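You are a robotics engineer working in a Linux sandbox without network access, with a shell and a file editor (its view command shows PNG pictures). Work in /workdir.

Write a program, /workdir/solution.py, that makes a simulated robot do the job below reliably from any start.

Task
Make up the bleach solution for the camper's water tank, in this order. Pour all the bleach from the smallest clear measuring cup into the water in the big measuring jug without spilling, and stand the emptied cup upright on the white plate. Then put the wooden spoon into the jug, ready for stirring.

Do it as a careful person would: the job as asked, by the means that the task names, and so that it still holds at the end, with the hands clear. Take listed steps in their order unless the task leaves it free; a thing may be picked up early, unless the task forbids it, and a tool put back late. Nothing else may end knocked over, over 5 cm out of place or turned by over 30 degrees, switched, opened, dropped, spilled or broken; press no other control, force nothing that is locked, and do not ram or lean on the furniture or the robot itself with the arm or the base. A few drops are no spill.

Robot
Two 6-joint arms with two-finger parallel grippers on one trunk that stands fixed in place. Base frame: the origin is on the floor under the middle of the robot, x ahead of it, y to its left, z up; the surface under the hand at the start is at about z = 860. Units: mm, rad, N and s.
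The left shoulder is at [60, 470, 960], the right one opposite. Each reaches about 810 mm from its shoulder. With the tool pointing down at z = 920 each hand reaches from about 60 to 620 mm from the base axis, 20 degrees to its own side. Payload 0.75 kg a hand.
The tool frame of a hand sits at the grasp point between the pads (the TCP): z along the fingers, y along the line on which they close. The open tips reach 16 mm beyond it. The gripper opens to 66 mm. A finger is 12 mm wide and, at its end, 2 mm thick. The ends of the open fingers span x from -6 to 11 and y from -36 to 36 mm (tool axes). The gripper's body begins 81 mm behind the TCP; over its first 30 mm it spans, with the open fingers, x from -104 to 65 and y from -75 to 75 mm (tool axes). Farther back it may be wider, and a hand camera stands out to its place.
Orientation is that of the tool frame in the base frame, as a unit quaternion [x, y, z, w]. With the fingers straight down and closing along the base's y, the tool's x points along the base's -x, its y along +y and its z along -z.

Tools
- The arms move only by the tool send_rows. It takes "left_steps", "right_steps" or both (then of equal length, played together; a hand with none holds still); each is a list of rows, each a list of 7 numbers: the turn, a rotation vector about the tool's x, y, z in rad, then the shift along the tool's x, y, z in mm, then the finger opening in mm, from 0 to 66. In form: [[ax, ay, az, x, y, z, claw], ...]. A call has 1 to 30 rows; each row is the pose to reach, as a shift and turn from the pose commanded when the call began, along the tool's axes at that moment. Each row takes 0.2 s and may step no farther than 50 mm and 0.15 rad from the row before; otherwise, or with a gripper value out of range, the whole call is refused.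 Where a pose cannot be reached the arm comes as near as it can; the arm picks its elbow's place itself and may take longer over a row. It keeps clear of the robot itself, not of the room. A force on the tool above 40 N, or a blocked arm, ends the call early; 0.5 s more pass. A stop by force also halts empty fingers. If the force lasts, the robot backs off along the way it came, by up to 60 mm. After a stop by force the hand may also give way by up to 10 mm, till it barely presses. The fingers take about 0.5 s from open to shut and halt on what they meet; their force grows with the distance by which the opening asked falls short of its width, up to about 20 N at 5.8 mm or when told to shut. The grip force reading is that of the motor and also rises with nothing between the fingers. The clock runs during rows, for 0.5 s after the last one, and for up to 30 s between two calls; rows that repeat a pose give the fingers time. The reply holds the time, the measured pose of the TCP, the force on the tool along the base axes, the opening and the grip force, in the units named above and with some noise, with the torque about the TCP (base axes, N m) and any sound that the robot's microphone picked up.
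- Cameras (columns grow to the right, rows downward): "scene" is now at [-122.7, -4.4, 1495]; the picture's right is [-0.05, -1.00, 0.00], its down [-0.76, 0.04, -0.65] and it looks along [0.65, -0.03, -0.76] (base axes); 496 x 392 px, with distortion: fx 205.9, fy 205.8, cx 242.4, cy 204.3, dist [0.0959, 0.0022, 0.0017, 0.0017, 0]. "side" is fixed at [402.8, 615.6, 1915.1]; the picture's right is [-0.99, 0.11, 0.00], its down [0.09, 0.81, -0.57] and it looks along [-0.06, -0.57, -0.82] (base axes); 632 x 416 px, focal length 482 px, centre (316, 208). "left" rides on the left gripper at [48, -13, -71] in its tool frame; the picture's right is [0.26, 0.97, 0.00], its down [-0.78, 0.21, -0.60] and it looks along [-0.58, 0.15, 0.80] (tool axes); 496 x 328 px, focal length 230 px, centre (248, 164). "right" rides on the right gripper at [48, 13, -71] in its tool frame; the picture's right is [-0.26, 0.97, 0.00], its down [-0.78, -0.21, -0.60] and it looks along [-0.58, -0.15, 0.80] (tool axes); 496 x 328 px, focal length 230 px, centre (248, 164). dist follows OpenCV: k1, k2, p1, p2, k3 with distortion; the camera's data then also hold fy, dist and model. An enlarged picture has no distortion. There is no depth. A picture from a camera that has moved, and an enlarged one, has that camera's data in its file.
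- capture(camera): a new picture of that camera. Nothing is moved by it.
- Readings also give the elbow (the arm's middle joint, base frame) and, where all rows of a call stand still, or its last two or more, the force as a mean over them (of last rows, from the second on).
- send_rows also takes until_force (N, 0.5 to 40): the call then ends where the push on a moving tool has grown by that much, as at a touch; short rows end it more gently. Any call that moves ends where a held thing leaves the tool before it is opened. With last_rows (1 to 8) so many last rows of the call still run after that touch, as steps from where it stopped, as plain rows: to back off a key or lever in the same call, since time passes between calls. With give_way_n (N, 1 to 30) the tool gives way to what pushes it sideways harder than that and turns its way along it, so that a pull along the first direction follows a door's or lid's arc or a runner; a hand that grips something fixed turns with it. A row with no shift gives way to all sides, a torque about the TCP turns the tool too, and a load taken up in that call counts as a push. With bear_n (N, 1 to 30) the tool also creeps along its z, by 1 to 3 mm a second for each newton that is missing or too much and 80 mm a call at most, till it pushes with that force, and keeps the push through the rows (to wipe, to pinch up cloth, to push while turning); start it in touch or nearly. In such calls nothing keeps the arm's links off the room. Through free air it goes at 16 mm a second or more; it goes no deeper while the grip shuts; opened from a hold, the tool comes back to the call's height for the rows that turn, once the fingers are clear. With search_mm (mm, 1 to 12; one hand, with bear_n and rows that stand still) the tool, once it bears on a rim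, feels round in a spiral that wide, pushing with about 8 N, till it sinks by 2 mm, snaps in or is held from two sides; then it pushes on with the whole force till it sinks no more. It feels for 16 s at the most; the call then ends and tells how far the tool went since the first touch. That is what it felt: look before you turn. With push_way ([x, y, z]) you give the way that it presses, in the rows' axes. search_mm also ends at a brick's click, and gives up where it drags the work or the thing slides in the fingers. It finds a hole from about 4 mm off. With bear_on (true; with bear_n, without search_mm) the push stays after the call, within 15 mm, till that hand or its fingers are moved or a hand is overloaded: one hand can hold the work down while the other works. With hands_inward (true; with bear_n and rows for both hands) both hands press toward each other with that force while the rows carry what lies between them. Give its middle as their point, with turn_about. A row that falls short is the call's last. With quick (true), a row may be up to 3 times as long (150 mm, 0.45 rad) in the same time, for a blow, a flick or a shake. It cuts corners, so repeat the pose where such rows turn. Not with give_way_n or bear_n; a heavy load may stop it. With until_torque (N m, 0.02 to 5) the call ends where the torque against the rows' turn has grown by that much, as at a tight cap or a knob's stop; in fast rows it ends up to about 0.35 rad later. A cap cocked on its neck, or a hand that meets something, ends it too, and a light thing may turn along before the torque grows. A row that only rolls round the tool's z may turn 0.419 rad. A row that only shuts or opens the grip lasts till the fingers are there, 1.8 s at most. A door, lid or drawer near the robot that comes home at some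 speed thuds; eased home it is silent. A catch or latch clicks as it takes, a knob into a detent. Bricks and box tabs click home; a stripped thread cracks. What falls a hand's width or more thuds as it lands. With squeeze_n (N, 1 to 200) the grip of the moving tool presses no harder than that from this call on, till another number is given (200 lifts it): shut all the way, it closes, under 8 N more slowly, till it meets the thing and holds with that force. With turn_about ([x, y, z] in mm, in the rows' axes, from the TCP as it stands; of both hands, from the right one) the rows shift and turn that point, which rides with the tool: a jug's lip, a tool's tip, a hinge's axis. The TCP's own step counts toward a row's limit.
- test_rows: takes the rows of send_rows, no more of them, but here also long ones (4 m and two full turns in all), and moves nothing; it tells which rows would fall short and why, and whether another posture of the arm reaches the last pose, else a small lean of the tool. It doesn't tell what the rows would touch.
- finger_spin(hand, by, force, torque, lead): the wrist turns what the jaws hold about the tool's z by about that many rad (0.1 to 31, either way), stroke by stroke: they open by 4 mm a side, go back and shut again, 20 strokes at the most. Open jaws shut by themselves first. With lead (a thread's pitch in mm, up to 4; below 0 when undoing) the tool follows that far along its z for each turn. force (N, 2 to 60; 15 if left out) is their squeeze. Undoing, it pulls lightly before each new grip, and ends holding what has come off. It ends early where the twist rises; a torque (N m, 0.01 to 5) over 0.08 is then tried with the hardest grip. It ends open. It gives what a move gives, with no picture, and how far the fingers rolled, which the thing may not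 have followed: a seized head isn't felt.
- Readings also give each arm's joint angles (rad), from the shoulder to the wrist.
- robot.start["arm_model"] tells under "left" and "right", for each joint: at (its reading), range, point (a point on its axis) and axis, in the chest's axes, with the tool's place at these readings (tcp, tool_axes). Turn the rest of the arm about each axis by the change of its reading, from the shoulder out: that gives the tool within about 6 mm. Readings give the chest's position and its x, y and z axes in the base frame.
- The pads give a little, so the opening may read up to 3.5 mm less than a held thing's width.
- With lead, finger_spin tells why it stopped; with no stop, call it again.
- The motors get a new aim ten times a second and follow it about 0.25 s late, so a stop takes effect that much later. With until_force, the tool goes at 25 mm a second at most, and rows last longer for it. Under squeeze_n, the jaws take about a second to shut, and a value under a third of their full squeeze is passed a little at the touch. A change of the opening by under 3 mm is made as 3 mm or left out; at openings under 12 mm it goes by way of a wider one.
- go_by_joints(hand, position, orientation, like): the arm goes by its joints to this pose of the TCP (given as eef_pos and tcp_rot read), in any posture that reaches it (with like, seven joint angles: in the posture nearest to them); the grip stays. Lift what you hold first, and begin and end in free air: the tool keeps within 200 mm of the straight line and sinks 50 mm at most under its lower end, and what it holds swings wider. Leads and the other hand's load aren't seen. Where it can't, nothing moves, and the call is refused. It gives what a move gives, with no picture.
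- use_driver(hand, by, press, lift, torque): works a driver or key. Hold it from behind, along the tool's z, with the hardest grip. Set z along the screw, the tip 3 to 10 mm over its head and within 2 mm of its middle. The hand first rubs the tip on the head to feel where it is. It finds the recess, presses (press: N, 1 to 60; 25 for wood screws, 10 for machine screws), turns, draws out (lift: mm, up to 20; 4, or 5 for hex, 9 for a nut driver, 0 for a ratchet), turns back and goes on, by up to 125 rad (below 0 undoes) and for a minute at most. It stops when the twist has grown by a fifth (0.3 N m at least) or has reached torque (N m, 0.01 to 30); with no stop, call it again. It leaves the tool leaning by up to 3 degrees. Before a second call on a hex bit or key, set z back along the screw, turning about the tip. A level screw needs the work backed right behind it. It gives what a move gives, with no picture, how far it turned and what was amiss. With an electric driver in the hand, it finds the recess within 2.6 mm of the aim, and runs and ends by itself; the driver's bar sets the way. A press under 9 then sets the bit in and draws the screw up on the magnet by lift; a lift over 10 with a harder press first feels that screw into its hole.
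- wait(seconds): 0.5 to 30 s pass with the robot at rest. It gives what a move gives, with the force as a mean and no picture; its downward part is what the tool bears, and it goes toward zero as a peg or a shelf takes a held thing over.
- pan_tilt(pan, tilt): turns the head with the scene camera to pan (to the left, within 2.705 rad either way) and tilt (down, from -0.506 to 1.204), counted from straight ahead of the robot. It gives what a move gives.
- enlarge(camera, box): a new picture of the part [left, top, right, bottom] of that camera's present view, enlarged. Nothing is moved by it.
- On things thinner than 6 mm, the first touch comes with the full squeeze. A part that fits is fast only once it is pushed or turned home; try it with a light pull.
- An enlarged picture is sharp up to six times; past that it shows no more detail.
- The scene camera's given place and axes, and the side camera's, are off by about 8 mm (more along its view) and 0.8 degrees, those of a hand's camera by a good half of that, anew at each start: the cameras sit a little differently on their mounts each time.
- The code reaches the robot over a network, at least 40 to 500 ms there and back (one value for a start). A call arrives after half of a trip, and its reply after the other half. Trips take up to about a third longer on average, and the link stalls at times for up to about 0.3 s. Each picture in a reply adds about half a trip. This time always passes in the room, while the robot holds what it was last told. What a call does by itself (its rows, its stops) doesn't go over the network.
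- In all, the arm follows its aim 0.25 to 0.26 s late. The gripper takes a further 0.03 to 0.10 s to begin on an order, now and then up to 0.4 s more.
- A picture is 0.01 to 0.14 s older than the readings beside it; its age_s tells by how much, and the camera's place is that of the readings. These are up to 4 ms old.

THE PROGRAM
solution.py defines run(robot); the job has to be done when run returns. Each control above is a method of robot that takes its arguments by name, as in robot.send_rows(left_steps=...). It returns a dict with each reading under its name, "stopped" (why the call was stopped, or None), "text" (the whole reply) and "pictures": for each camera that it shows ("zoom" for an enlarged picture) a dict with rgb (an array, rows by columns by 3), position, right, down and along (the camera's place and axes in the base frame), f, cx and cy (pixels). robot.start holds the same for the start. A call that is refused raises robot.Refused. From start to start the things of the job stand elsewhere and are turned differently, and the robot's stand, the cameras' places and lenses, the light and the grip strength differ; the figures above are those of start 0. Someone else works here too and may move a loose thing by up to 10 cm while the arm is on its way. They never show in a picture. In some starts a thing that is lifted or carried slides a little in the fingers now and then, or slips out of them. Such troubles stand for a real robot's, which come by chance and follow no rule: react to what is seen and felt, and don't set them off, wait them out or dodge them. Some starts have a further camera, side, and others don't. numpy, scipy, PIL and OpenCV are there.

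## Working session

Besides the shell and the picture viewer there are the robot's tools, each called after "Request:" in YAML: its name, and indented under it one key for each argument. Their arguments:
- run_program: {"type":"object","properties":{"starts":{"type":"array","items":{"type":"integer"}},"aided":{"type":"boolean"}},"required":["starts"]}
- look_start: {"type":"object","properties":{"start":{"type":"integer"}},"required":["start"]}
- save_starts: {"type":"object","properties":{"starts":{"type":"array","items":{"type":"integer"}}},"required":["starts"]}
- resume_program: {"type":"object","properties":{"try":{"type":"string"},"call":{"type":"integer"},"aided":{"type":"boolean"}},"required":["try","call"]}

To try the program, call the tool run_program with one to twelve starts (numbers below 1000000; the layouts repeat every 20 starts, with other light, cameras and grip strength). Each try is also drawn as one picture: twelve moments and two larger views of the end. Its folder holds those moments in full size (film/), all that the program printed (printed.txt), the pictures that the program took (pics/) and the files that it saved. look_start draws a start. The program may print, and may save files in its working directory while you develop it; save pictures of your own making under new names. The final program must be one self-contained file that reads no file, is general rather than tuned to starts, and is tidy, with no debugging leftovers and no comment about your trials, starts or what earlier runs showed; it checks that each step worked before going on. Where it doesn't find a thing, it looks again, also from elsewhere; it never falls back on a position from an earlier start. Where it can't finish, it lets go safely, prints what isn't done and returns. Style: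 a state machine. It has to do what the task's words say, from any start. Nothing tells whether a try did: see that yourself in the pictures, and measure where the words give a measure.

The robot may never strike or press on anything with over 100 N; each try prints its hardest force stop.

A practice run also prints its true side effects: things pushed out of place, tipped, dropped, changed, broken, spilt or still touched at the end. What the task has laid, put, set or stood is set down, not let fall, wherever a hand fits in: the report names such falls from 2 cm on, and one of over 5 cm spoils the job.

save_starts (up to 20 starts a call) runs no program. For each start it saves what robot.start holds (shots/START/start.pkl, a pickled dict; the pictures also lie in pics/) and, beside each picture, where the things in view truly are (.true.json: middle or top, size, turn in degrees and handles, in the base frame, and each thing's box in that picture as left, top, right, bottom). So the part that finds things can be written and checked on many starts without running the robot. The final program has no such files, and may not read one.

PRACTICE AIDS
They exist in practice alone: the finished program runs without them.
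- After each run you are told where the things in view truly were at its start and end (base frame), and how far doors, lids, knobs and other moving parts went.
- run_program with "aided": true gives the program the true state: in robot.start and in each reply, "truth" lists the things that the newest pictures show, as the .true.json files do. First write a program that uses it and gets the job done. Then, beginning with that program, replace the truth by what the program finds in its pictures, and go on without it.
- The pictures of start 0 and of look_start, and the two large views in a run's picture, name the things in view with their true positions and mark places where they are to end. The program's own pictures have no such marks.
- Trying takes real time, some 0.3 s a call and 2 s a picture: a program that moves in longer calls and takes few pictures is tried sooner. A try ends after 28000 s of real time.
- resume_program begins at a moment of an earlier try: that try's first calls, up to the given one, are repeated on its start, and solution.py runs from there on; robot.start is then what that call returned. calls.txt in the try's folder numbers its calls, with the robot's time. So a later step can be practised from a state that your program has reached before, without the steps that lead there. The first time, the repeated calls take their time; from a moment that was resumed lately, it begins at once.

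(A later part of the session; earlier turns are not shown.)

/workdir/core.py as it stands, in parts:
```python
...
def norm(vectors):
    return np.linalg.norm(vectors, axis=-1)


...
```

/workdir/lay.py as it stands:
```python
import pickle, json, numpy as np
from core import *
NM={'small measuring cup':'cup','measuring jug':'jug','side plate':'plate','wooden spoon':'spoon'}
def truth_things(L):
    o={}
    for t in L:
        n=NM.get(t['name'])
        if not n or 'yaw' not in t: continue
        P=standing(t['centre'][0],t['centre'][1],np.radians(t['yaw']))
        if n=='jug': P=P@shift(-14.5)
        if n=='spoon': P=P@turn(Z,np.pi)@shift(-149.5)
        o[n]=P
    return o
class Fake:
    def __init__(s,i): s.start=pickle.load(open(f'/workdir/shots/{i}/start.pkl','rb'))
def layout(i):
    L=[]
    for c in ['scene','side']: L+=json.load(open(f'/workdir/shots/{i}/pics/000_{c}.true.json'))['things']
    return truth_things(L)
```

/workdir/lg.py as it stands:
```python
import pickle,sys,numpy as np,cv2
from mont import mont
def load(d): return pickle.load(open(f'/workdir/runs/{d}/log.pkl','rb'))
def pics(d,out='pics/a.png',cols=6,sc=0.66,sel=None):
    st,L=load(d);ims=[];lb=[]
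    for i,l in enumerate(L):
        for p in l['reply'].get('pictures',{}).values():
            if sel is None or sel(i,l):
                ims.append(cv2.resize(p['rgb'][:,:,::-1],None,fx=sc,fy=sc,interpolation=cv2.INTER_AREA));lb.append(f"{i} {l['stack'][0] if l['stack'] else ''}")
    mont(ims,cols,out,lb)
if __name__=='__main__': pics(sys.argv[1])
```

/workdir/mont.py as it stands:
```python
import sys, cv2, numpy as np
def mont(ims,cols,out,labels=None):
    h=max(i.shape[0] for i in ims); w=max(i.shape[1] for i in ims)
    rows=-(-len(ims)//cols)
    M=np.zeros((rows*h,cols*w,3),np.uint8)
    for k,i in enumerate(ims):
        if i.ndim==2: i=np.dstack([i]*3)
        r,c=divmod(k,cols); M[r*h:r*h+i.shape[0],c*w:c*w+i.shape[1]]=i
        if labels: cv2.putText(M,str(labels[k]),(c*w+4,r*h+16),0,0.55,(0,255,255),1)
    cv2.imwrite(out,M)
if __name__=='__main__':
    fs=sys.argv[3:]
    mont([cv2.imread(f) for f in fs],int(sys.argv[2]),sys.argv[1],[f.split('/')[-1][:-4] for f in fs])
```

View /workdir/pics/a.png

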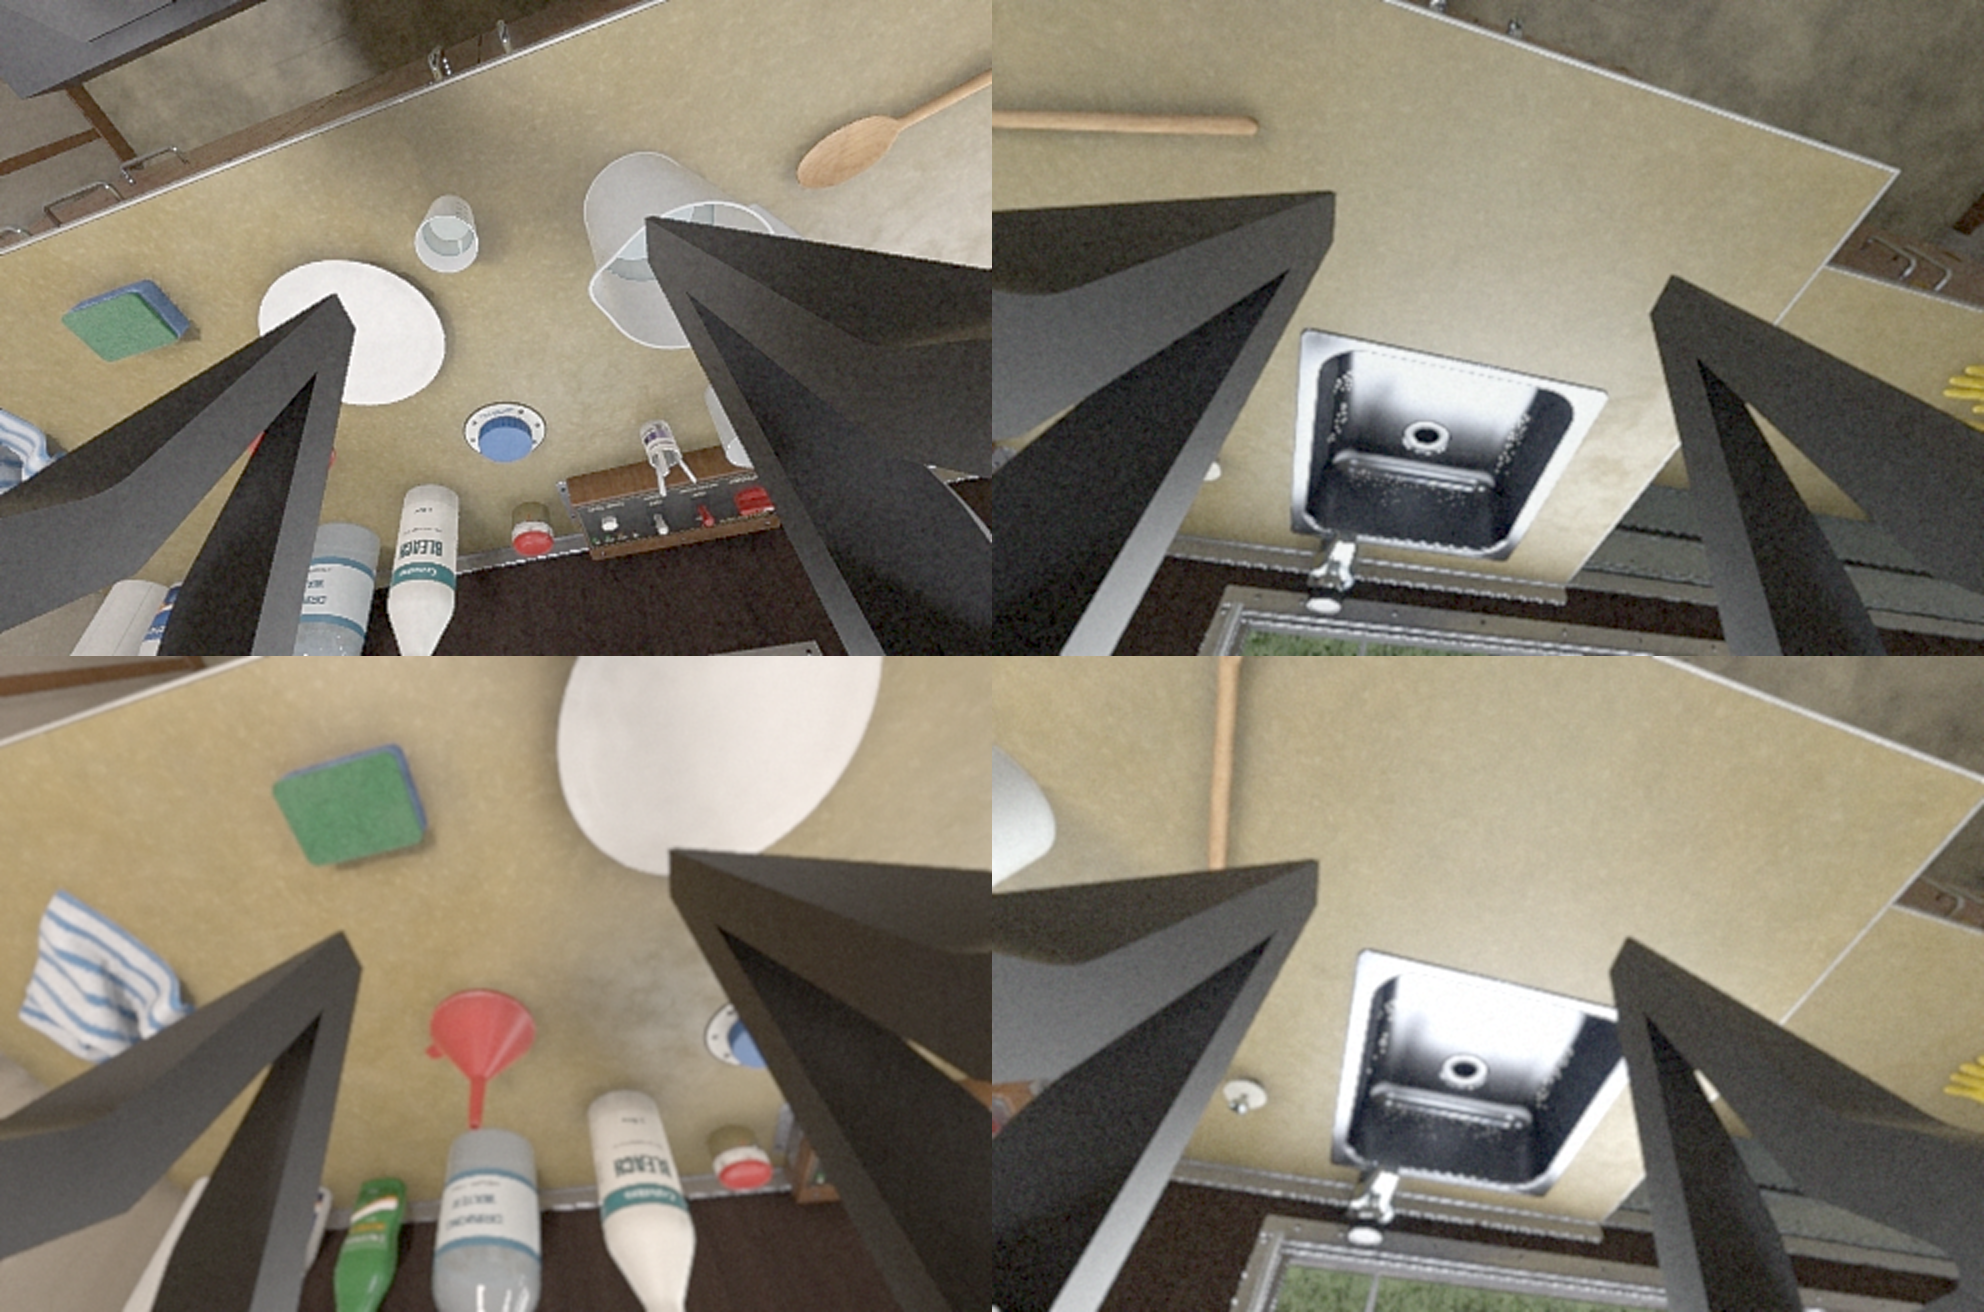

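```bash
cd /workdir && cat > f2.py <<'E'
from lg import *
from lay import *
np.set_printoptions(suppress=True,linewidth=200,precision=0)
for d in ['004_start0','004_start1']+[f'005_start{i}' for i in range(2,10)]:
    st,L=load(d);last={};tcp={}
    for i,l in enumerate(L):
        r=l['reply']
        for h in('left','right'):
            if h+'_eef_pos' in r: tcp[h]=np.array(r[h+'_eef_pos'])
        for t in r.get('truth',[]):
            n=t['name']
            if 'centre' not in t: continue
            c=np.array(t['centre'])
            if n in last and norm(c-last[n][0])>8 and not (n=='small measuring cup' and l['stack'][0] in('pour','set_cup')) and not(n=='wooden spoon' and l['stack'][0] in('dip_spoon',)):
                h='left' if 'spoon' in l['stack'][0] else 'right'
                print(d,i,l['stack'][0],n,last[n][0],'->',c,'yaw',last[n][3],t.get('yaw'),'since call',last[n][1],'dist before %.0f after %.0f'%(norm(last[n][2][h]-last[n][0]),norm(tcp[h]-last[n][0])))
            last[n]=(c,i,dict(tcp),t.get('yaw'))
E
python3 f2.py
```

```text
004_start0 12 take_cup chlorine test strip [ 752. -140.  905.] -> [ 767. -121.  905.] yaw -70.0 170.0 since call 12 dist before 421 after 421
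004_start0 12 take_cup chlorine test strip [ 767. -121.  905.] -> [ 776. -145.  905.] yaw 170.0 50.0 since call 12 dist before 441 after 441
004_start0 13 take_cup chlorine test strip [ 776. -145.  905.] -> [ 752. -140.  905.] yaw 50.0 -70.0 since call 12 dist before 442 after 442
004_start0 13 take_cup chlorine test strip [ 752. -140.  905.] -> [ 767. -121.  905.] yaw -70.0 170.0 since call 13 dist before 421 after 421
004_start0 13 take_cup chlorine test strip [ 767. -121.  905.] -> [ 776. -145.  905.] yaw 170.0 50.0 since call 13 dist before 441 after 441
004_start0 14 take_cup chlorine test strip [ 776. -145.  905.] -> [ 752. -140.  905.] yaw 50.0 -70.0 since call 13 dist before 442 after 442
004_start0 14 take_cup chlorine test strip [ 752. -140.  905.] -> [ 767. -121.  905.] yaw -70.0 170.0 since call 14 dist before 421 after 421
004_start0 14 take_cup chlorine test strip [ 767. -121.  905.] -> [ 776. -145.  905.] yaw 170.0 50.0 since call 14 dist before 441 after 441
004_start0 15 take_cup chlorine test strip [ 776. -145.  905.] -> [ 752. -140.  905.] yaw 50.0 -70.0 since call 14 dist before 442 after 415
004_start0 15 take_cup chlorine test strip [ 752. -140.  905.] -> [ 776. -145.  905.] yaw -70.0 50.0 since call 15 dist before 394 after 394
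004_start0 15 take_cup chlorine test strip [ 776. -145.  905.] -> [ 767. -121.  905.] yaw 50.0 170.0 since call 15 dist before 415 after 415
004_start0 16 take_cup chlorine test strip [ 767. -121.  905.] -> [ 752. -140.  905.] yaw 170.0 -70.0 since call 15 dist before 415 after 415
004_start0 16 take_cup chlorine test strip [ 752. -140.  905.] -> [ 776. -145.  905.] yaw -70.0 50.0 since call 16 dist before 394 after 394
004_start0 16 take_cup chlorine test strip [ 776. -145.  905.] -> [ 767. -121.  905.] yaw 50.0 170.0 since call 16 dist before 415 after 415
004_start0 17 take_cup chlorine test strip [ 767. -121.  905.] -> [ 752. -140.  905.] yaw 170.0 -70.0 since call 16 dist before 415 after 415
004_start0 17 take_cup chlorine test strip [ 752. -140.  905.] -> [ 776. -145.  905.] yaw -70.0 50.0 since call 17 dist before 394 after 394
004_start0 17 take_cup chlorine test strip [ 776. -145.  905.] -> [ 767. -121.  905.] yaw 50.0 170.0 since call 17 dist before 415 after 415
004_start0 18 take_cup chlorine test strip [ 767. -121.  905.] -> [ 752. -140.  905.] yaw 170.0 -70.0 since call 17 dist before 415 after 415
004_start0 18 take_cup chlorine test strip [ 752. -140.  905.] -> [ 776. -145.  905.] yaw -70.0 50.0 since call 18 dist before 394 after 394
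004_start0 18 take_cup chlorine test strip [ 776. -145.  905.] -> [ 767. -121.  905.] yaw 50.0 170.0 since call 18 dist before 415 after 415
004_start0 19 take_cup chlorine test strip [ 767. -121.  905.] -> [ 752. -140.  905.] yaw 170.0 -70.0 since call 18 dist before 415 after 415
004_start0 19 take_cup chlorine test strip [ 752. -140.  905.] -> [ 776. -145.  905.] yaw -70.0 50.0 since call 19 dist before 394 after 394
004_start0 19 take_cup chlorine test strip [ 776. -145.  905.] -> [ 767. -121.  905.] yaw 50.0 170.0 since call 19 dist before 415 after 415
004_start0 20 take_cup chlorine test strip [ 767. -121.  905.] -> [ 752. -140.  905.] yaw 170.0 -70.0 since call 19 dist before 415 after 415
004_start0 20 take_cup chlorine test strip [ 752. -140.  905.] -> [ 776. -145.  905.] yaw -70.0 50.0 since call 20 dist before 394 after 394
004_start0 20 take_cup chlorine test strip [ 776. -145.  905.] -> [ 767. -121.  905.] yaw 50.0 170.0 since call 20 dist before 415 after 415
004_start0 21 pour chlorine test strip [ 767. -121.  905.] -> [ 752. -140.  905.] yaw 170.0 -70.0 since call 20 dist before 415 after 447
004_start0 21 pour chlorine test strip [ 752. -140.  905.] -> [ 776. -145.  905.] yaw -70.0 50.0 since call 21 dist before 427 after 427
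004_start0 21 pour chlorine test strip [ 776. -145.  905.] -> [ 767. -121.  905.] yaw 50.0 170.0 since call 21 dist before 446 after 446
004_start0 22 pour chlorine test strip [ 767. -121.  905.] -> [ 752. -140.  905.] yaw 170.0 -70.0 since call 21 dist before 447 after 447
004_start0 22 pour chlorine test strip [ 752. -140.  905.] -> [ 776. -145.  905.] yaw -70.0 50.0 since call 22 dist before 427 after 427
004_start0 22 pour chlorine test strip [ 776. -145.  905.] -> [ 767. -121.  905.] yaw 50.0 170.0 since call 22 dist before 446 after 446
004_start0 23 pour chlorine test strip [ 767. -121.  905.] -> [ 752. -140.  905.] yaw 170.0 -70.0 since call 22 dist before 447 after 366
004_start0 23 pour chlorine test strip [ 752. -140.  905.] -> [ 767. -121.  905.] yaw -70.0 170.0 since call 23 dist before 351 after 351
004_start0 23 pour chlorine test strip [ 767. -121.  905.] -> [ 776. -145.  905.] yaw 170.0 50.0 since call 23 dist before 366 after 366
004_start0 24 pour chlorine test strip [ 776. -145.  905.] -> [ 752. -140.  905.] yaw 50.0 -70.0 since call 23 dist before 373 after 373
004_start0 24 pour chlorine test strip [ 752. -140.  905.] -> [ 767. -121.  905.] yaw -70.0 170.0 since call 24 dist before 351 after 351
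004_start0 24 pour chlorine test strip [ 767. -121.  905.] -> [ 776. -145.  905.] yaw 170.0 50.0 since call 24 dist before 366 after 366
004_start0 25 pour chlorine test strip [ 776. -145.  905.] -> [ 752. -140.  905.] yaw 50.0 -70.0 since call 24 dist before 373 after 373
004_start0 25 pour chlorine test strip [ 752. -140.  905.] -> [ 767. -121.  905.] yaw -70.0 170.0 since call 25 dist before 351 after 351
004_start0 25 pour chlorine test strip [ 767. -121.  905.] -> [ 776. -145.  905.] yaw 170.0 50.0 since call 25 dist before 366 after 366
004_start0 26 pour chlorine test strip [ 776. -145.  905.] -> [ 752. -140.  905.] yaw 50.0 -70.0 since call 25 dist before 373 after 373
004_start0 26 pour chlorine test strip [ 752. -140.  905.] -> [ 767. -121.  905.] yaw -70.0 170.0 since call 26 dist before 351 after 351
004_start0 26 pour chlorine test strip [ 767. -121.  905.] -> [ 776. -145.  905.] yaw 170.0 50.0 since call 26 dist before 366 after 366
004_start0 27 pour chlorine test strip [ 776. -145.  905.] -> [ 752. -140.  905.] yaw 50.0 -70.0 since call 26 dist before 373 after 363
004_start0 27 pour chlorine test strip [ 752. -140.  905.] -> [ 767. -121.  905.] yaw -70.0 170.0 since call 27 dist before 342 after 342
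004_start0 27 pour chlorine test strip [ 767. -121.  905.] -> [ 776. -145.  905.] yaw 170.0 50.0 since call 27 dist before 357 after 357
004_start0 28 pour chlorine test strip [ 776. -145.  905.] -> [ 752. -140.  905.] yaw 50.0 -70.0 since call 27 dist before 363 after 363
004_start0 28 pour chlorine test strip [ 752. -140.  905.] -> [ 767. -121.  905.] yaw -70.0 170.0 since call 28 dist before 342 after 342
004_start0 28 pour chlorine test strip [ 767. -121.  905.] -> [ 776. -145.  905.] yaw 170.0 50.0 since call 28 dist before 357 after 357
004_start0 29 pour chlorine test strip [ 776. -145.  905.] -> [ 752. -140.  905.] yaw 50.0 -70.0 since call 28 dist before 363 after 363
004_start0 29 pour chlorine test strip [ 752. -140.  905.] -> [ 767. -121.  905.] yaw -70.0 170.0 since call 29 dist before 342 after 342
004_start0 29 pour chlorine test strip [ 767. -121.  905.] -> [ 776. -145.  905.] yaw 170.0 50.0 since call 29 dist before 357 after 357
004_start0 30 pour chlorine test strip [ 776. -145.  905.] -> [ 752. -140.  905.] yaw 50.0 -70.0 since call 29 dist before 363 after 358
004_start0 30 pour chlorine test strip [ 752. -140.  905.] -> [ 767. -121.  905.] yaw -70.0 170.0 since call 30 dist before 336 after 336
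004_start0 30 pour chlorine test strip [ 767. -121.  905.] -> [ 776. -145.  905.] yaw 170.0 50.0 since call 30 dist before 350 after 350
004_start0 31 pour chlorine test strip [ 776. -145.  905.] -> [ 752. -140.  905.] yaw 50.0 -70.0 since call 30 dist before 358 after 358
004_start0 31 pour chlorine test strip [ 752. -140.  905.] -> [ 767. -121.  905.] yaw -70.0 170.0 since call 31 dist before 336 after 336
004_start0 31 pour chlorine test strip [ 767. -121.  905.] -> [ 776. -145.  905.] yaw 170.0 50.0 since call 31 dist before 350 after 350
004_start0 32 pour chlorine test strip [ 776. -145.  905.] -> [ 752. -140.  905.] yaw 50.0 -70.0 since call 31 dist before 358 after 358
004_start0 32 pour chlorine test strip [ 752. -140.  905.] -> [ 767. -121.  905.] yaw -70.0 170.0 since call 32 dist before 336 after 336
004_start0 32 pour chlorine test strip [ 767. -121.  905.] -> [ 776. -145.  905.] yaw 170.0 50.0 since call 32 dist before 350 after 350
004_start0 33 pour chlorine test strip [ 776. -145.  905.] -> [ 752. -140.  905.] yaw 50.0 -70.0 since call 32 dist before 358 after 362
004_start0 33 pour chlorine test strip [ 752. -140.  905.] -> [ 767. -121.  905.] yaw -70.0 170.0 since call 33 dist before 340 after 340
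004_start0 33 pour chlorine test strip [ 767. -121.  905.] -> [ 776. -145.  905.] yaw 170.0 50.0 since call 33 dist before 353 after 353
004_start0 34 pour chlorine test strip [ 776. -145.  905.] -> [ 752. -140.  905.] yaw 50.0 -70.0 since call 33 dist before 362 after 362
004_start0 34 pour chlorine test strip [ 752. -140.  905.] -> [ 767. -121.  905.] yaw -70.0 170.0 since call 34 dist before 340 after 340
004_start0 34 pour chlorine test strip [ 767. -121.  905.] -> [ 776. -145.  905.] yaw 170.0 50.0 since call 34 dist before 353 after 353
004_start0 35 pour chlorine test strip [ 776. -145.  905.] -> [ 752. -140.  905.] yaw 50.0 -70.0 since call 34 dist before 362 after 362
004_start0 35 pour chlorine test strip [ 752. -140.  905.] -> [ 767. -121.  905.] yaw -70.0 170.0 since call 35 dist before 340 after 340
004_start0 35 pour chlorine test strip [ 767. -121.  905.] -> [ 776. -145.  905.] yaw 170.0 50.0 since call 35 dist before 353 after 353
004_start0 36 pour chlorine test strip [ 776. -145.  905.] -> [ 752. -140.  905.] yaw 50.0 -70.0 since call 35 dist before 362 after 362
004_start0 36 pour chlorine test strip [ 752. -140.  905.] -> [ 767. -121.  905.] yaw -70.0 170.0 since call 36 dist before 340 after 340
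004_start0 36 pour chlorine test strip [ 767. -121.  905.] -> [ 776. -145.  905.] yaw 170.0 50.0 since call 36 dist before 353 after 353
004_start0 37 pour chlorine test strip [ 776. -145.  905.] -> [ 752. -140.  905.] yaw 50.0 -70.0 since call 36 dist before 362 after 370
004_start0 37 pour chlorine test strip [ 752. -140.  905.] -> [ 767. -121.  905.] yaw -70.0 170.0 since call 37 dist before 349 after 349
004_start0 37 pour chlorine test strip [ 767. -121.  905.] -> [ 776. -145.  905.] yaw 170.0 50.0 since call 37 dist before 364 after 364
004_start0 38 pour chlorine test strip [ 776. -145.  905.] -> [ 752. -140.  905.] yaw 50.0 -70.0 since call 37 dist before 370 after 374
004_start0 38 pour chlorine test strip [ 752. -140.  905.] -> [ 767. -121.  905.] yaw -70.0 170.0 since call 38 dist before 353 after 353
004_start0 38 pour chlorine test strip [ 767. -121.  905.] -> [ 776. -145.  905.] yaw 170.0 50.0 since call 38 dist before 368 after 368
004_start0 39 set_cup chlorine test strip [ 776. -145.  905.] -> [ 752. -140.  905.] yaw 50.0 -70.0 since call 38 dist before 374 after 374
004_start0 39 set_cup chlorine test strip [ 752. -140.  905.] -> [ 767. -121.  905.] yaw -70.0 170.0 since call 39 dist before 353 after 353
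004_start0 39 set_cup chlorine test strip [ 767. -121.  905.] -> [ 776. -145.  905.] yaw 170.0 50.0 since call 39 dist before 368 after 368
004_start0 40 set_cup chlorine test strip [ 776. -145.  905.] -> [ 752. -140.  905.] yaw 50.0 -70.0 since call 39 dist before 374 after 450
004_start0 41 set_cup chlorine test strip [ 752. -140.  905.] -> [ 776. -145.  905.] yaw -70.0 50.0 since call 41 dist before 403 after 403
004_start0 42 set_cup chlorine test strip [ 776. -145.  905.] -> [ 752. -140.  905.] yaw 50.0 -70.0 since call 41 dist before 416 after 416
004_start0 42 set_cup chlorine test strip [ 752. -140.  905.] -> [ 776. -145.  905.] yaw -70.0 50.0 since call 42 dist before 403 after 403
004_start0 43 set_cup chlorine test strip [ 776. -145.  905.] -> [ 752. -140.  905.] yaw 50.0 -70.0 since call 42 dist before 416 after 416
004_start0 43 set_cup chlorine test strip [ 752. -140.  905.] -> [ 776. -145.  905.] yaw -70.0 50.0 since call 43 dist before 403 after 403
004_start0 44 set_cup chlorine test strip [ 776. -145.  905.] -> [ 752. -140.  905.] yaw 50.0 -70.0 since call 43 dist before 416 after 416
004_start0 44 set_cup chlorine test strip [ 752. -140.  905.] -> [ 776. -145.  905.] yaw -70.0 50.0 since call 44 dist before 403 after 403
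004_start0 45 set_cup chlorine test strip [ 776. -145.  905.] -> [ 752. -140.  905.] yaw 50.0 -70.0 since call 44 dist before 416 after 417
004_start0 45 set_cup chlorine test strip [ 752. -140.  905.] -> [ 776. -145.  905.] yaw -70.0 50.0 since call 45 dist before 404 after 404
004_start0 46 set_cup chlorine test strip [ 776. -145.  905.] -> [ 752. -140.  905.] yaw 50.0 -70.0 since call 45 dist before 417 after 417
004_start0 46 set_cup chlorine test strip [ 752. -140.  905.] -> [ 776. -145.  905.] yaw -70.0 50.0 since call 46 dist before 404 after 404
004_start0 47 set_cup chlorine test strip [ 776. -145.  905.] -> [ 752. -140.  905.] yaw 50.0 -70.0 since call 46 dist before 417 after 417
004_start0 47 set_cup chlorine test strip [ 752. -140.  905.] -> [ 776. -145.  905.] yaw -70.0 50.0 since call 47 dist before 404 after 404
004_start0 48 set_cup chlorine test strip [ 776. -145.  905.] -> [ 752. -140.  905.] yaw 50.0 -70.0 since call 47 dist before 417 after 417
004_start0 48 set_cup chlorine test strip [ 752. -140.  905.] -> [ 776. -145.  905.] yaw -70.0 50.0 since call 48 dist before 404 after 404
004_start0 49 set_cup chlorine test strip [ 776. -145.  905.] -> [ 752. -140.  905.] yaw 50.0 -70.0 since call 48 dist before 417 after 462
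004_start0 63 take_spoon wooden spoon [415. 174. 868.] -> [389. 227. 868.] yaw -76.0 -76.0 since call 62 dist before 135 after 79
004_start0 64 take_spoon wooden spoon [389. 227. 868.] -> [383. 238. 868.] yaw -76.0 -76.0 since call 63 dist before 59 after 59
004_start0 79 dip_spoon chlorine test strip [ 752. -140.  905.] -> [ 767. -121.  905.] yaw -70.0 170.0 since call 79 dist before 354 after 354
004_start0 79 dip_spoon chlorine test strip [ 767. -121.  905.] -> [ 776. -145.  905.] yaw 170.0 50.0 since call 79 dist before 363 after 363
004_start0 80 dip_spoon chlorine test strip [ 776. -145.  905.] -> [ 752. -140.  905.] yaw 50.0 -70.0 since call 79 dist before 376 after 376
004_start0 80 dip_spoon chlorine test strip [ 752. -140.  905.] -> [ 767. -121.  905.] yaw -70.0 170.0 since call 80 dist before 354 after 354
004_start0 80 dip_spoon chlorine test strip [ 767. -121.  905.] -> [ 776. -145.  905.] yaw 170.0 50.0 since call 80 dist before 363 after 363
004_start0 81 dip_spoon chlorine test strip [ 776. -145.  905.] -> [ 752. -140.  905.] yaw 50.0 -70.0 since call 80 dist before 376 after 376
< truncated lines 109-1140 >
... 383 after 383
005_start9 64 take_spoon wooden spoon [576. 252. 868.] -> [586. 257. 868.] yaw -176.0 -176.0 since call 63 dist before 142 after 142
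005_start9 64 take_spoon chlorine test strip [826.  91. 905.] -> [802.  95. 905.] yaw 50.0 -70.0 since call 63 dist before 398 after 398
005_start9 64 take_spoon chlorine test strip [802.  95. 905.] -> [817. 114. 905.] yaw -70.0 170.0 since call 64 dist before 374 after 374
005_start9 64 take_spoon chlorine test strip [817. 114. 905.] -> [826.  91. 905.] yaw 170.0 50.0 since call 64 dist before 383 after 383
005_start9 65 take_spoon wooden spoon [586. 257. 868.] -> [602. 266. 868.] yaw -176.0 -176.0 since call 64 dist before 152 after 152
005_start9 65 take_spoon chlorine test strip [826.  91. 905.] -> [802.  95. 905.] yaw 50.0 -70.0 since call 64 dist before 398 after 398
005_start9 65 take_spoon chlorine test strip [802.  95. 905.] -> [817. 114. 905.] yaw -70.0 170.0 since call 65 dist before 374 after 374
005_start9 65 take_spoon chlorine test strip [817. 114. 905.] -> [826.  91. 905.] yaw 170.0 50.0 since call 65 dist before 383 after 383
005_start9 66 take_spoon wooden spoon [602. 266. 868.] -> [637. 274. 870.] yaw -176.0 -177.0 since call 65 dist before 169 after 52
005_start9 66 take_spoon chlorine test strip [826.  91. 905.] -> [802.  95. 905.] yaw 50.0 -70.0 since call 65 dist before 398 after 320
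005_start9 66 take_spoon chlorine test strip [802.  95. 905.] -> [817. 114. 905.] yaw -70.0 170.0 since call 66 dist before 298 after 298
005_start9 66 take_spoon chlorine test strip [817. 114. 905.] -> [826.  91. 905.] yaw 170.0 50.0 since call 66 dist before 301 after 301
005_start9 67 take_spoon chlorine test strip [826.  91. 905.] -> [802.  95. 905.] yaw 50.0 -70.0 since call 66 dist before 320 after 320
005_start9 67 take_spoon chlorine test strip [802.  95. 905.] -> [817. 114. 905.] yaw -70.0 170.0 since call 67 dist before 298 after 298
005_start9 67 take_spoon chlorine test strip [817. 114. 905.] -> [826.  91. 905.] yaw 170.0 50.0 since call 67 dist before 301 after 301
005_start9 68 take_spoon chlorine test strip [826.  91. 905.] -> [802.  95. 905.] yaw 50.0 -70.0 since call 67 dist before 320 after 320
005_start9 68 take_spoon chlorine test strip [802.  95. 905.] -> [817. 114. 905.] yaw -70.0 170.0 since call 68 dist before 298 after 298
005_start9 68 take_spoon chlorine test strip [817. 114. 905.] -> [826.  91. 905.] yaw 170.0 50.0 since call 68 dist before 301 after 301
005_start9 69 take_spoon wooden spoon [637. 274. 870.] -> [639. 264. 869.] yaw -177.0 169.0 since call 68 dist before 86 after 83
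005_start9 69 take_spoon chlorine test strip [826.  91. 905.] -> [802.  95. 905.] yaw 50.0 -70.0 since call 68 dist before 320 after 320
005_start9 69 take_spoon chlorine test strip [802.  95. 905.] -> [817. 114. 905.] yaw -70.0 170.0 since call 69 dist before 298 after 298
005_start9 69 take_spoon chlorine test strip [817. 114. 905.] -> [826.  91. 905.] yaw 170.0 50.0 since call 69 dist before 301 after 301
005_start9 70 fetch_spoon chlorine test strip [826.  91. 905.] -> [817. 114. 905.] yaw 50.0 170.0 since call 69 dist before 320 after 391
005_start9 70 fetch_spoon chlorine test strip [817. 114. 905.] -> [802.  95. 905.] yaw 170.0 -70.0 since call 70 dist before 369 after 369
005_start9 70 fetch_spoon chlorine test strip [802.  95. 905.] -> [826.  91. 905.] yaw -70.0 50.0 since call 70 dist before 370 after 370
005_start9 71 fetch_spoon chlorine test strip [826.  91. 905.] -> [817. 114. 905.] yaw 50.0 170.0 since call 70 dist before 391 after 393
005_start9 71 fetch_spoon chlorine test strip [817. 114. 905.] -> [802.  95. 905.] yaw 170.0 -70.0 since call 71 dist before 371 after 371
005_start9 71 fetch_spoon chlorine test strip [802.  95. 905.] -> [826.  91. 905.] yaw -70.0 50.0 since call 71 dist before 373 after 373
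005_start9 72 fetch_spoon chlorine test strip [826.  91. 905.] -> [817. 114. 905.] yaw 50.0 170.0 since call 71 dist before 393 after 387
005_start9 72 fetch_spoon chlorine test strip [817. 114. 905.] -> [802.  95. 905.] yaw 170.0 -70.0 since call 72 dist before 365 after 365
005_start9 72 fetch_spoon chlorine test strip [802.  95. 905.] -> [826.  91. 905.] yaw -70.0 50.0 since call 72 dist before 367 after 367
005_start9 73 fetch_spoon chlorine test strip [826.  91. 905.] -> [802.  95. 905.] yaw 50.0 -70.0 since call 72 dist before 387 after 368
005_start9 73 fetch_spoon chlorine test strip [802.  95. 905.] -> [817. 114. 905.] yaw -70.0 170.0 since call 73 dist before 347 after 347
005_start9 73 fetch_spoon chlorine test strip [817. 114. 905.] -> [826.  91. 905.] yaw 170.0 50.0 since call 73 dist before 347 after 347
005_start9 77 take_spoon chlorine test strip [826.  91. 905.] -> [802.  95. 905.] yaw 50.0 -70.0 since call 73 dist before 368 after 336
005_start9 77 take_spoon chlorine test strip [802.  95. 905.] -> [817. 114. 905.] yaw -70.0 170.0 since call 77 dist before 315 after 315
005_start9 77 take_spoon chlorine test strip [817. 114. 905.] -> [826.  91. 905.] yaw 170.0 50.0 since call 77 dist before 316 after 316
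005_start9 78 take_spoon chlorine test strip [826.  91. 905.] -> [802.  95. 905.] yaw 50.0 -70.0 since call 77 dist before 336 after 336
005_start9 78 take_spoon chlorine test strip [802.  95. 905.] -> [817. 114. 905.] yaw -70.0 170.0 since call 78 dist before 315 after 315
005_start9 78 take_spoon chlorine test strip [817. 114. 905.] -> [826.  91. 905.] yaw 170.0 50.0 since call 78 dist before 316 after 316
005_start9 79 take_spoon chlorine test strip [826.  91. 905.] -> [802.  95. 905.] yaw 50.0 -70.0 since call 78 dist before 336 after 336
005_start9 79 take_spoon chlorine test strip [802.  95. 905.] -> [817. 114. 905.] yaw -70.0 170.0 since call 79 dist before 315 after 315
005_start9 79 take_spoon chlorine test strip [817. 114. 905.] -> [826.  91. 905.] yaw 170.0 50.0 since call 79 dist before 316 after 316
005_start9 80 take_spoon chlorine test strip [826.  91. 905.] -> [802.  95. 905.] yaw 50.0 -70.0 since call 79 dist before 336 after 310
005_start9 80 take_spoon chlorine test strip [802.  95. 905.] -> [817. 114. 905.] yaw -70.0 170.0 since call 80 dist before 288 after 288
005_start9 80 take_spoon chlorine test strip [817. 114. 905.] -> [826.  91. 905.] yaw 170.0 50.0 since call 80 dist before 289 after 289
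005_start9 81 take_spoon chlorine test strip [826.  91. 905.] -> [802.  95. 905.] yaw 50.0 -70.0 since call 80 dist before 310 after 310
005_start9 81 take_spoon chlorine test strip [802.  95. 905.] -> [817. 114. 905.] yaw -70.0 170.0 since call 81 dist before 288 after 288
005_start9 81 take_spoon chlorine test strip [817. 114. 905.] -> [826.  91. 905.] yaw 170.0 50.0 since call 81 dist before 289 after 289
005_start9 82 take_spoon chlorine test strip [826.  91. 905.] -> [802.  95. 905.] yaw 50.0 -70.0 since call 81 dist before 310 after 310
005_start9 82 take_spoon chlorine test strip [802.  95. 905.] -> [817. 114. 905.] yaw -70.0 170.0 since call 82 dist before 288 after 288
005_start9 82 take_spoon chlorine test strip [817. 114. 905.] -> [826.  91. 905.] yaw 170.0 50.0 since call 82 dist before 289 after 289
005_start9 83 take_spoon chlorine test strip [826.  91. 905.] -> [802.  95. 905.] yaw 50.0 -70.0 since call 82 dist before 310 after 300
005_start9 83 take_spoon chlorine test strip [802.  95. 905.] -> [817. 114. 905.] yaw -70.0 170.0 since call 83 dist before 279 after 279
005_start9 83 take_spoon chlorine test strip [817. 114. 905.] -> [826.  91. 905.] yaw 170.0 50.0 since call 83 dist before 279 after 279
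005_start9 84 take_spoon chlorine test strip [826.  91. 905.] -> [802.  95. 905.] yaw 50.0 -70.0 since call 83 dist before 300 after 300
005_start9 84 take_spoon chlorine test strip [802.  95. 905.] -> [817. 114. 905.] yaw -70.0 170.0 since call 84 dist before 279 after 279
005_start9 84 take_spoon chlorine test strip [817. 114. 905.] -> [826.  91. 905.] yaw 170.0 50.0 since call 84 dist before 279 after 279
005_start9 85 take_spoon chlorine test strip [826.  91. 905.] -> [802.  95. 905.] yaw 50.0 -70.0 since call 84 dist before 300 after 300
005_start9 85 take_spoon chlorine test strip [802.  95. 905.] -> [817. 114. 905.] yaw -70.0 170.0 since call 85 dist before 279 after 279
005_start9 85 take_spoon chlorine test strip [817. 114. 905.] -> [826.  91. 905.] yaw 170.0 50.0 since call 85 dist before 279 after 279
005_start9 86 take_spoon wooden spoon [639. 267. 868.] -> [645. 276. 869.] yaw 169.0 174.0 since call 85 dist before 49 after 45
005_start9 86 take_spoon chlorine test strip [826.  91. 905.] -> [802.  95. 905.] yaw 50.0 -70.0 since call 85 dist before 300 after 299
005_start9 86 take_spoon chlorine test strip [802.  95. 905.] -> [817. 114. 905.] yaw -70.0 170.0 since call 86 dist before 279 after 279
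005_start9 86 take_spoon chlorine test strip [817. 114. 905.] -> [826.  91. 905.] yaw 170.0 50.0 since call 86 dist before 278 after 278
005_start9 87 fetch_spoon wooden spoon [645. 276. 869.] -> [530. 338. 887.] yaw 174.0 -86.0 since call 86 dist before 49 after 118
005_start9 87 fetch_spoon chlorine test strip [826.  91. 905.] -> [802.  95. 905.] yaw 50.0 -70.0 since call 86 dist before 299 after 352
005_start9 87 fetch_spoon chlorine test strip [802.  95. 905.] -> [817. 114. 905.] yaw -70.0 170.0 since call 87 dist before 330 after 330
005_start9 87 fetch_spoon chlorine test strip [817. 114. 905.] -> [826.  91. 905.] yaw 170.0 50.0 since call 87 dist before 332 after 332
005_start9 88 fetch_spoon wooden spoon [530. 338. 887.] -> [533. 338. 868.] yaw -86.0 -86.0 since call 87 dist before 55 after 50
005_start9 88 fetch_spoon chlorine test strip [826.  91. 905.] -> [802.  95. 905.] yaw 50.0 -70.0 since call 87 dist before 352 after 350
005_start9 88 fetch_spoon chlorine test strip [802.  95. 905.] -> [817. 114. 905.] yaw -70.0 170.0 since call 88 dist before 329 after 329
005_start9 88 fetch_spoon chlorine test strip [817. 114. 905.] -> [826.  91. 905.] yaw 170.0 50.0 since call 88 dist before 330 after 330
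005_start9 89 fetch_spoon chlorine test strip [826.  91. 905.] -> [802.  95. 905.] yaw 50.0 -70.0 since call 88 dist before 350 after 349
005_start9 89 fetch_spoon chlorine test strip [802.  95. 905.] -> [817. 114. 905.] yaw -70.0 170.0 since call 89 dist before 327 after 327
005_start9 89 fetch_spoon chlorine test strip [817. 114. 905.] -> [826.  91. 905.] yaw 170.0 50.0 since call 89 dist before 328 after 328
005_start9 90 fetch_spoon chlorine test strip [826.  91. 905.] -> [802.  95. 905.] yaw 50.0 -70.0 since call 89 dist before 349 after 343
005_start9 90 fetch_spoon chlorine test strip [802.  95. 905.] -> [817. 114. 905.] yaw -70.0 170.0 since call 90 dist before 321 after 321
005_start9 90 fetch_spoon chlorine test strip [817. 114. 905.] -> [826.  91. 905.] yaw 170.0 50.0 since call 90 dist before 324 after 324
005_start9 94 take_spoon chlorine test strip [826.  91. 905.] -> [817. 114. 905.] yaw 50.0 170.0 since call 90 dist before 343 after 459
005_start9 94 take_spoon chlorine test strip [817. 114. 905.] -> [802.  95. 905.] yaw 170.0 -70.0 since call 94 dist before 436 after 436
005_start9 95 take_spoon chlorine test strip [802.  95. 905.] -> [817. 114. 905.] yaw -70.0 170.0 since call 94 dist before 440 after 440
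005_start9 95 take_spoon chlorine test strip [817. 114. 905.] -> [802.  95. 905.] yaw 170.0 -70.0 since call 95 dist before 436 after 436
005_start9 96 take_spoon chlorine test strip [802.  95. 905.] -> [817. 114. 905.] yaw -70.0 170.0 since call 95 dist before 440 after 440
005_start9 96 take_spoon chlorine test strip [817. 114. 905.] -> [802.  95. 905.] yaw 170.0 -70.0 since call 96 dist before 436 after 436
005_start9 97 take_spoon chlorine test strip [802.  95. 905.] -> [817. 114. 905.] yaw -70.0 170.0 since call 96 dist before 440 after 418
005_start9 97 take_spoon chlorine test strip [817. 114. 905.] -> [802.  95. 905.] yaw 170.0 -70.0 since call 97 dist before 414 after 414
005_start9 97 take_spoon chlorine test strip [802.  95. 905.] -> [826.  91. 905.] yaw -70.0 50.0 since call 97 dist before 418 after 418
005_start9 98 take_spoon chlorine test strip [826.  91. 905.] -> [817. 114. 905.] yaw 50.0 170.0 since call 97 dist before 437 after 437
005_start9 98 take_spoon chlorine test strip [817. 114. 905.] -> [802.  95. 905.] yaw 170.0 -70.0 since call 98 dist before 414 after 414
005_start9 98 take_spoon chlorine test strip [802.  95. 905.] -> [826.  91. 905.] yaw -70.0 50.0 since call 98 dist before 418 after 418
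005_start9 99 take_spoon chlorine test strip [826.  91. 905.] -> [817. 114. 905.] yaw 50.0 170.0 since call 98 dist before 437 after 437
005_start9 99 take_spoon chlorine test strip [817. 114. 905.] -> [802.  95. 905.] yaw 170.0 -70.0 since call 99 dist before 414 after 414
005_start9 99 take_spoon chlorine test strip [802.  95. 905.] -> [826.  91. 905.] yaw -70.0 50.0 since call 99 dist before 418 after 418
005_start9 100 take_spoon chlorine test strip [826.  91. 905.] -> [817. 114. 905.] yaw 50.0 170.0 since call 99 dist before 437 after 425
005_start9 100 take_spoon chlorine test strip [817. 114. 905.] -> [802.  95. 905.] yaw 170.0 -70.0 since call 100 dist before 402 after 402
005_start9 100 take_spoon chlorine test strip [802.  95. 905.] -> [826.  91. 905.] yaw -70.0 50.0 since call 100 dist before 405 after 405
005_start9 101 take_spoon chlorine test strip [826.  91. 905.] -> [817. 114. 905.] yaw 50.0 170.0 since call 100 dist before 425 after 425
005_start9 101 take_spoon chlorine test strip [817. 114. 905.] -> [802.  95. 905.] yaw 170.0 -70.0 since call 101 dist before 402 after 402
005_start9 101 take_spoon chlorine test strip [802.  95. 905.] -> [826.  91. 905.] yaw -70.0 50.0 since call 101 dist before 405 after 405
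005_start9 102 take_spoon chlorine test strip [826.  91. 905.] -> [817. 114. 905.] yaw 50.0 170.0 since call 101 dist before 425 after 425
005_start9 102 take_spoon chlorine test strip [817. 114. 905.] -> [802.  95. 905.] yaw 170.0 -70.0 since call 102 dist before 402 after 402
005_start9 102 take_spoon chlorine test strip [802.  95. 905.] -> [826.  91. 905.] yaw -70.0 50.0 since call 102 dist before 405 after 405
005_start9 103 take_spoon chlorine test strip [826.  91. 905.] -> [817. 114. 905.] yaw 50.0 170.0 since call 102 dist before 425 after 424
005_start9 103 take_spoon chlorine test strip [817. 114. 905.] -> [802.  95. 905.] yaw 170.0 -70.0 since call 103 dist before 401 after 401
005_start9 103 take_spoon chlorine test strip [802.  95. 905.] -> [826.  91. 905.] yaw -70.0 50.0 since call 103 dist before 404 after 404
005_start9 104 dip_spoon chlorine test strip [826.  91. 905.] -> [817. 114. 905.] yaw 50.0 170.0 since call 103 dist before 424 after 450
005_start9 104 dip_spoon chlorine test strip [817. 114. 905.] -> [802.  95. 905.] yaw 170.0 -70.0 since call 104 dist before 428 after 428
005_start9 104 dip_spoon chlorine test strip [802.  95. 905.] -> [826.  91. 905.] yaw -70.0 50.0 since call 104 dist before 432 after 432
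```

```bash
cd /workdir && cat > f2.py <<'E'
from lg import *
from lay import *
np.set_printoptions(suppress=True,linewidth=200,precision=0)
for d in sys.argv[1:]:
    st,L=load(d);last={};tcp={}
    for i,l in enumerate(L):
        r=l['reply']
        for h in('left','right'):
            if h+'_eef_pos' in r: tcp[h]=np.array(r[h+'_eef_pos'])
        for t in r.get('truth',[]):
            n=NM.get(t['name'])
            if not n: continue
            c=np.array(t['centre'])
            if n in last and norm(c-last[n][0])>6 and not (n=='cup' and l['stack'][0] in('pour','set_cup')) and not(n=='spoon' and l['stack'][0] in('dip_spoon','fetch_spoon')):
                h='left' if 'spoon' in l['stack'][0] else 'right'
                print(d[4:],i,l['call'][:4],l['stack'][0],n,c-last[n][0],'d %.0f'%norm(tcp[h]-last[n][0]))
            last[n]=(c,i,dict(tcp),t.get('yaw'))
E
python3 f2.py 004_start0 004_start1 005_start{2,3,4,5,6,7,8,9} | head -40
```

```text
start0 63 send take_spoon spoon [-26.  53.   0.] d 79
start0 64 enla take_spoon spoon [-6. 11.  0.] d 59
start1 65 send take_spoon spoon [  0. -31.   0.] d 91
start1 66 enla take_spoon spoon [  1. -33.   0.] d 112
start2 15 send take_cup cup [9. 5. 0.] d 6
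start2 18 send take_cup cup [1. 9. 0.] d 11
start3 18 send take_cup cup [ 3. 10.  0.] d 7
start4 15 send take_cup cup [11. 12.  0.] d 7
start4 18 send take_cup cup [-1.  8.  0.] d 18
start5 22 send take_cup cup [-5.  4.  1.] d 9
start5 73 send take_spoon spoon [ 0. -8.  1.] d 47
start6 18 send take_cup cup [-6.  2.  0.] d 10
start7 15 send take_cup cup [12.  6.  0.] d 8
start7 18 send take_cup cup [2. 9. 0.] d 15
start7 63 send take_spoon spoon [65. -7.  0.] d 80
start7 64 enla take_spoon spoon [13. -2.  0.] d 131
start7 69 send take_spoon spoon [ 4. -7.  0.] d 59
start9 15 send take_cup cup [-2.  8.  0.] d 8
start9 18 send take_cup cup [-7.  4.  0.] d 11
start9 63 send take_spoon spoon [52. 28.  0.] d 92
start9 64 enla take_spoon spoon [10.  5.  0.] d 142
start9 65 enla take_spoon spoon [16.  9.  0.] d 152
start9 66 send take_spoon spoon [35.  8.  2.] d 52
start9 69 send take_spoon spoon [  2. -10.  -1.] d 83
start9 86 send take_spoon spoon [6. 9. 1.] d 45
start9 103 send take_spoon spoon [7. 0. 0.] d 57
```

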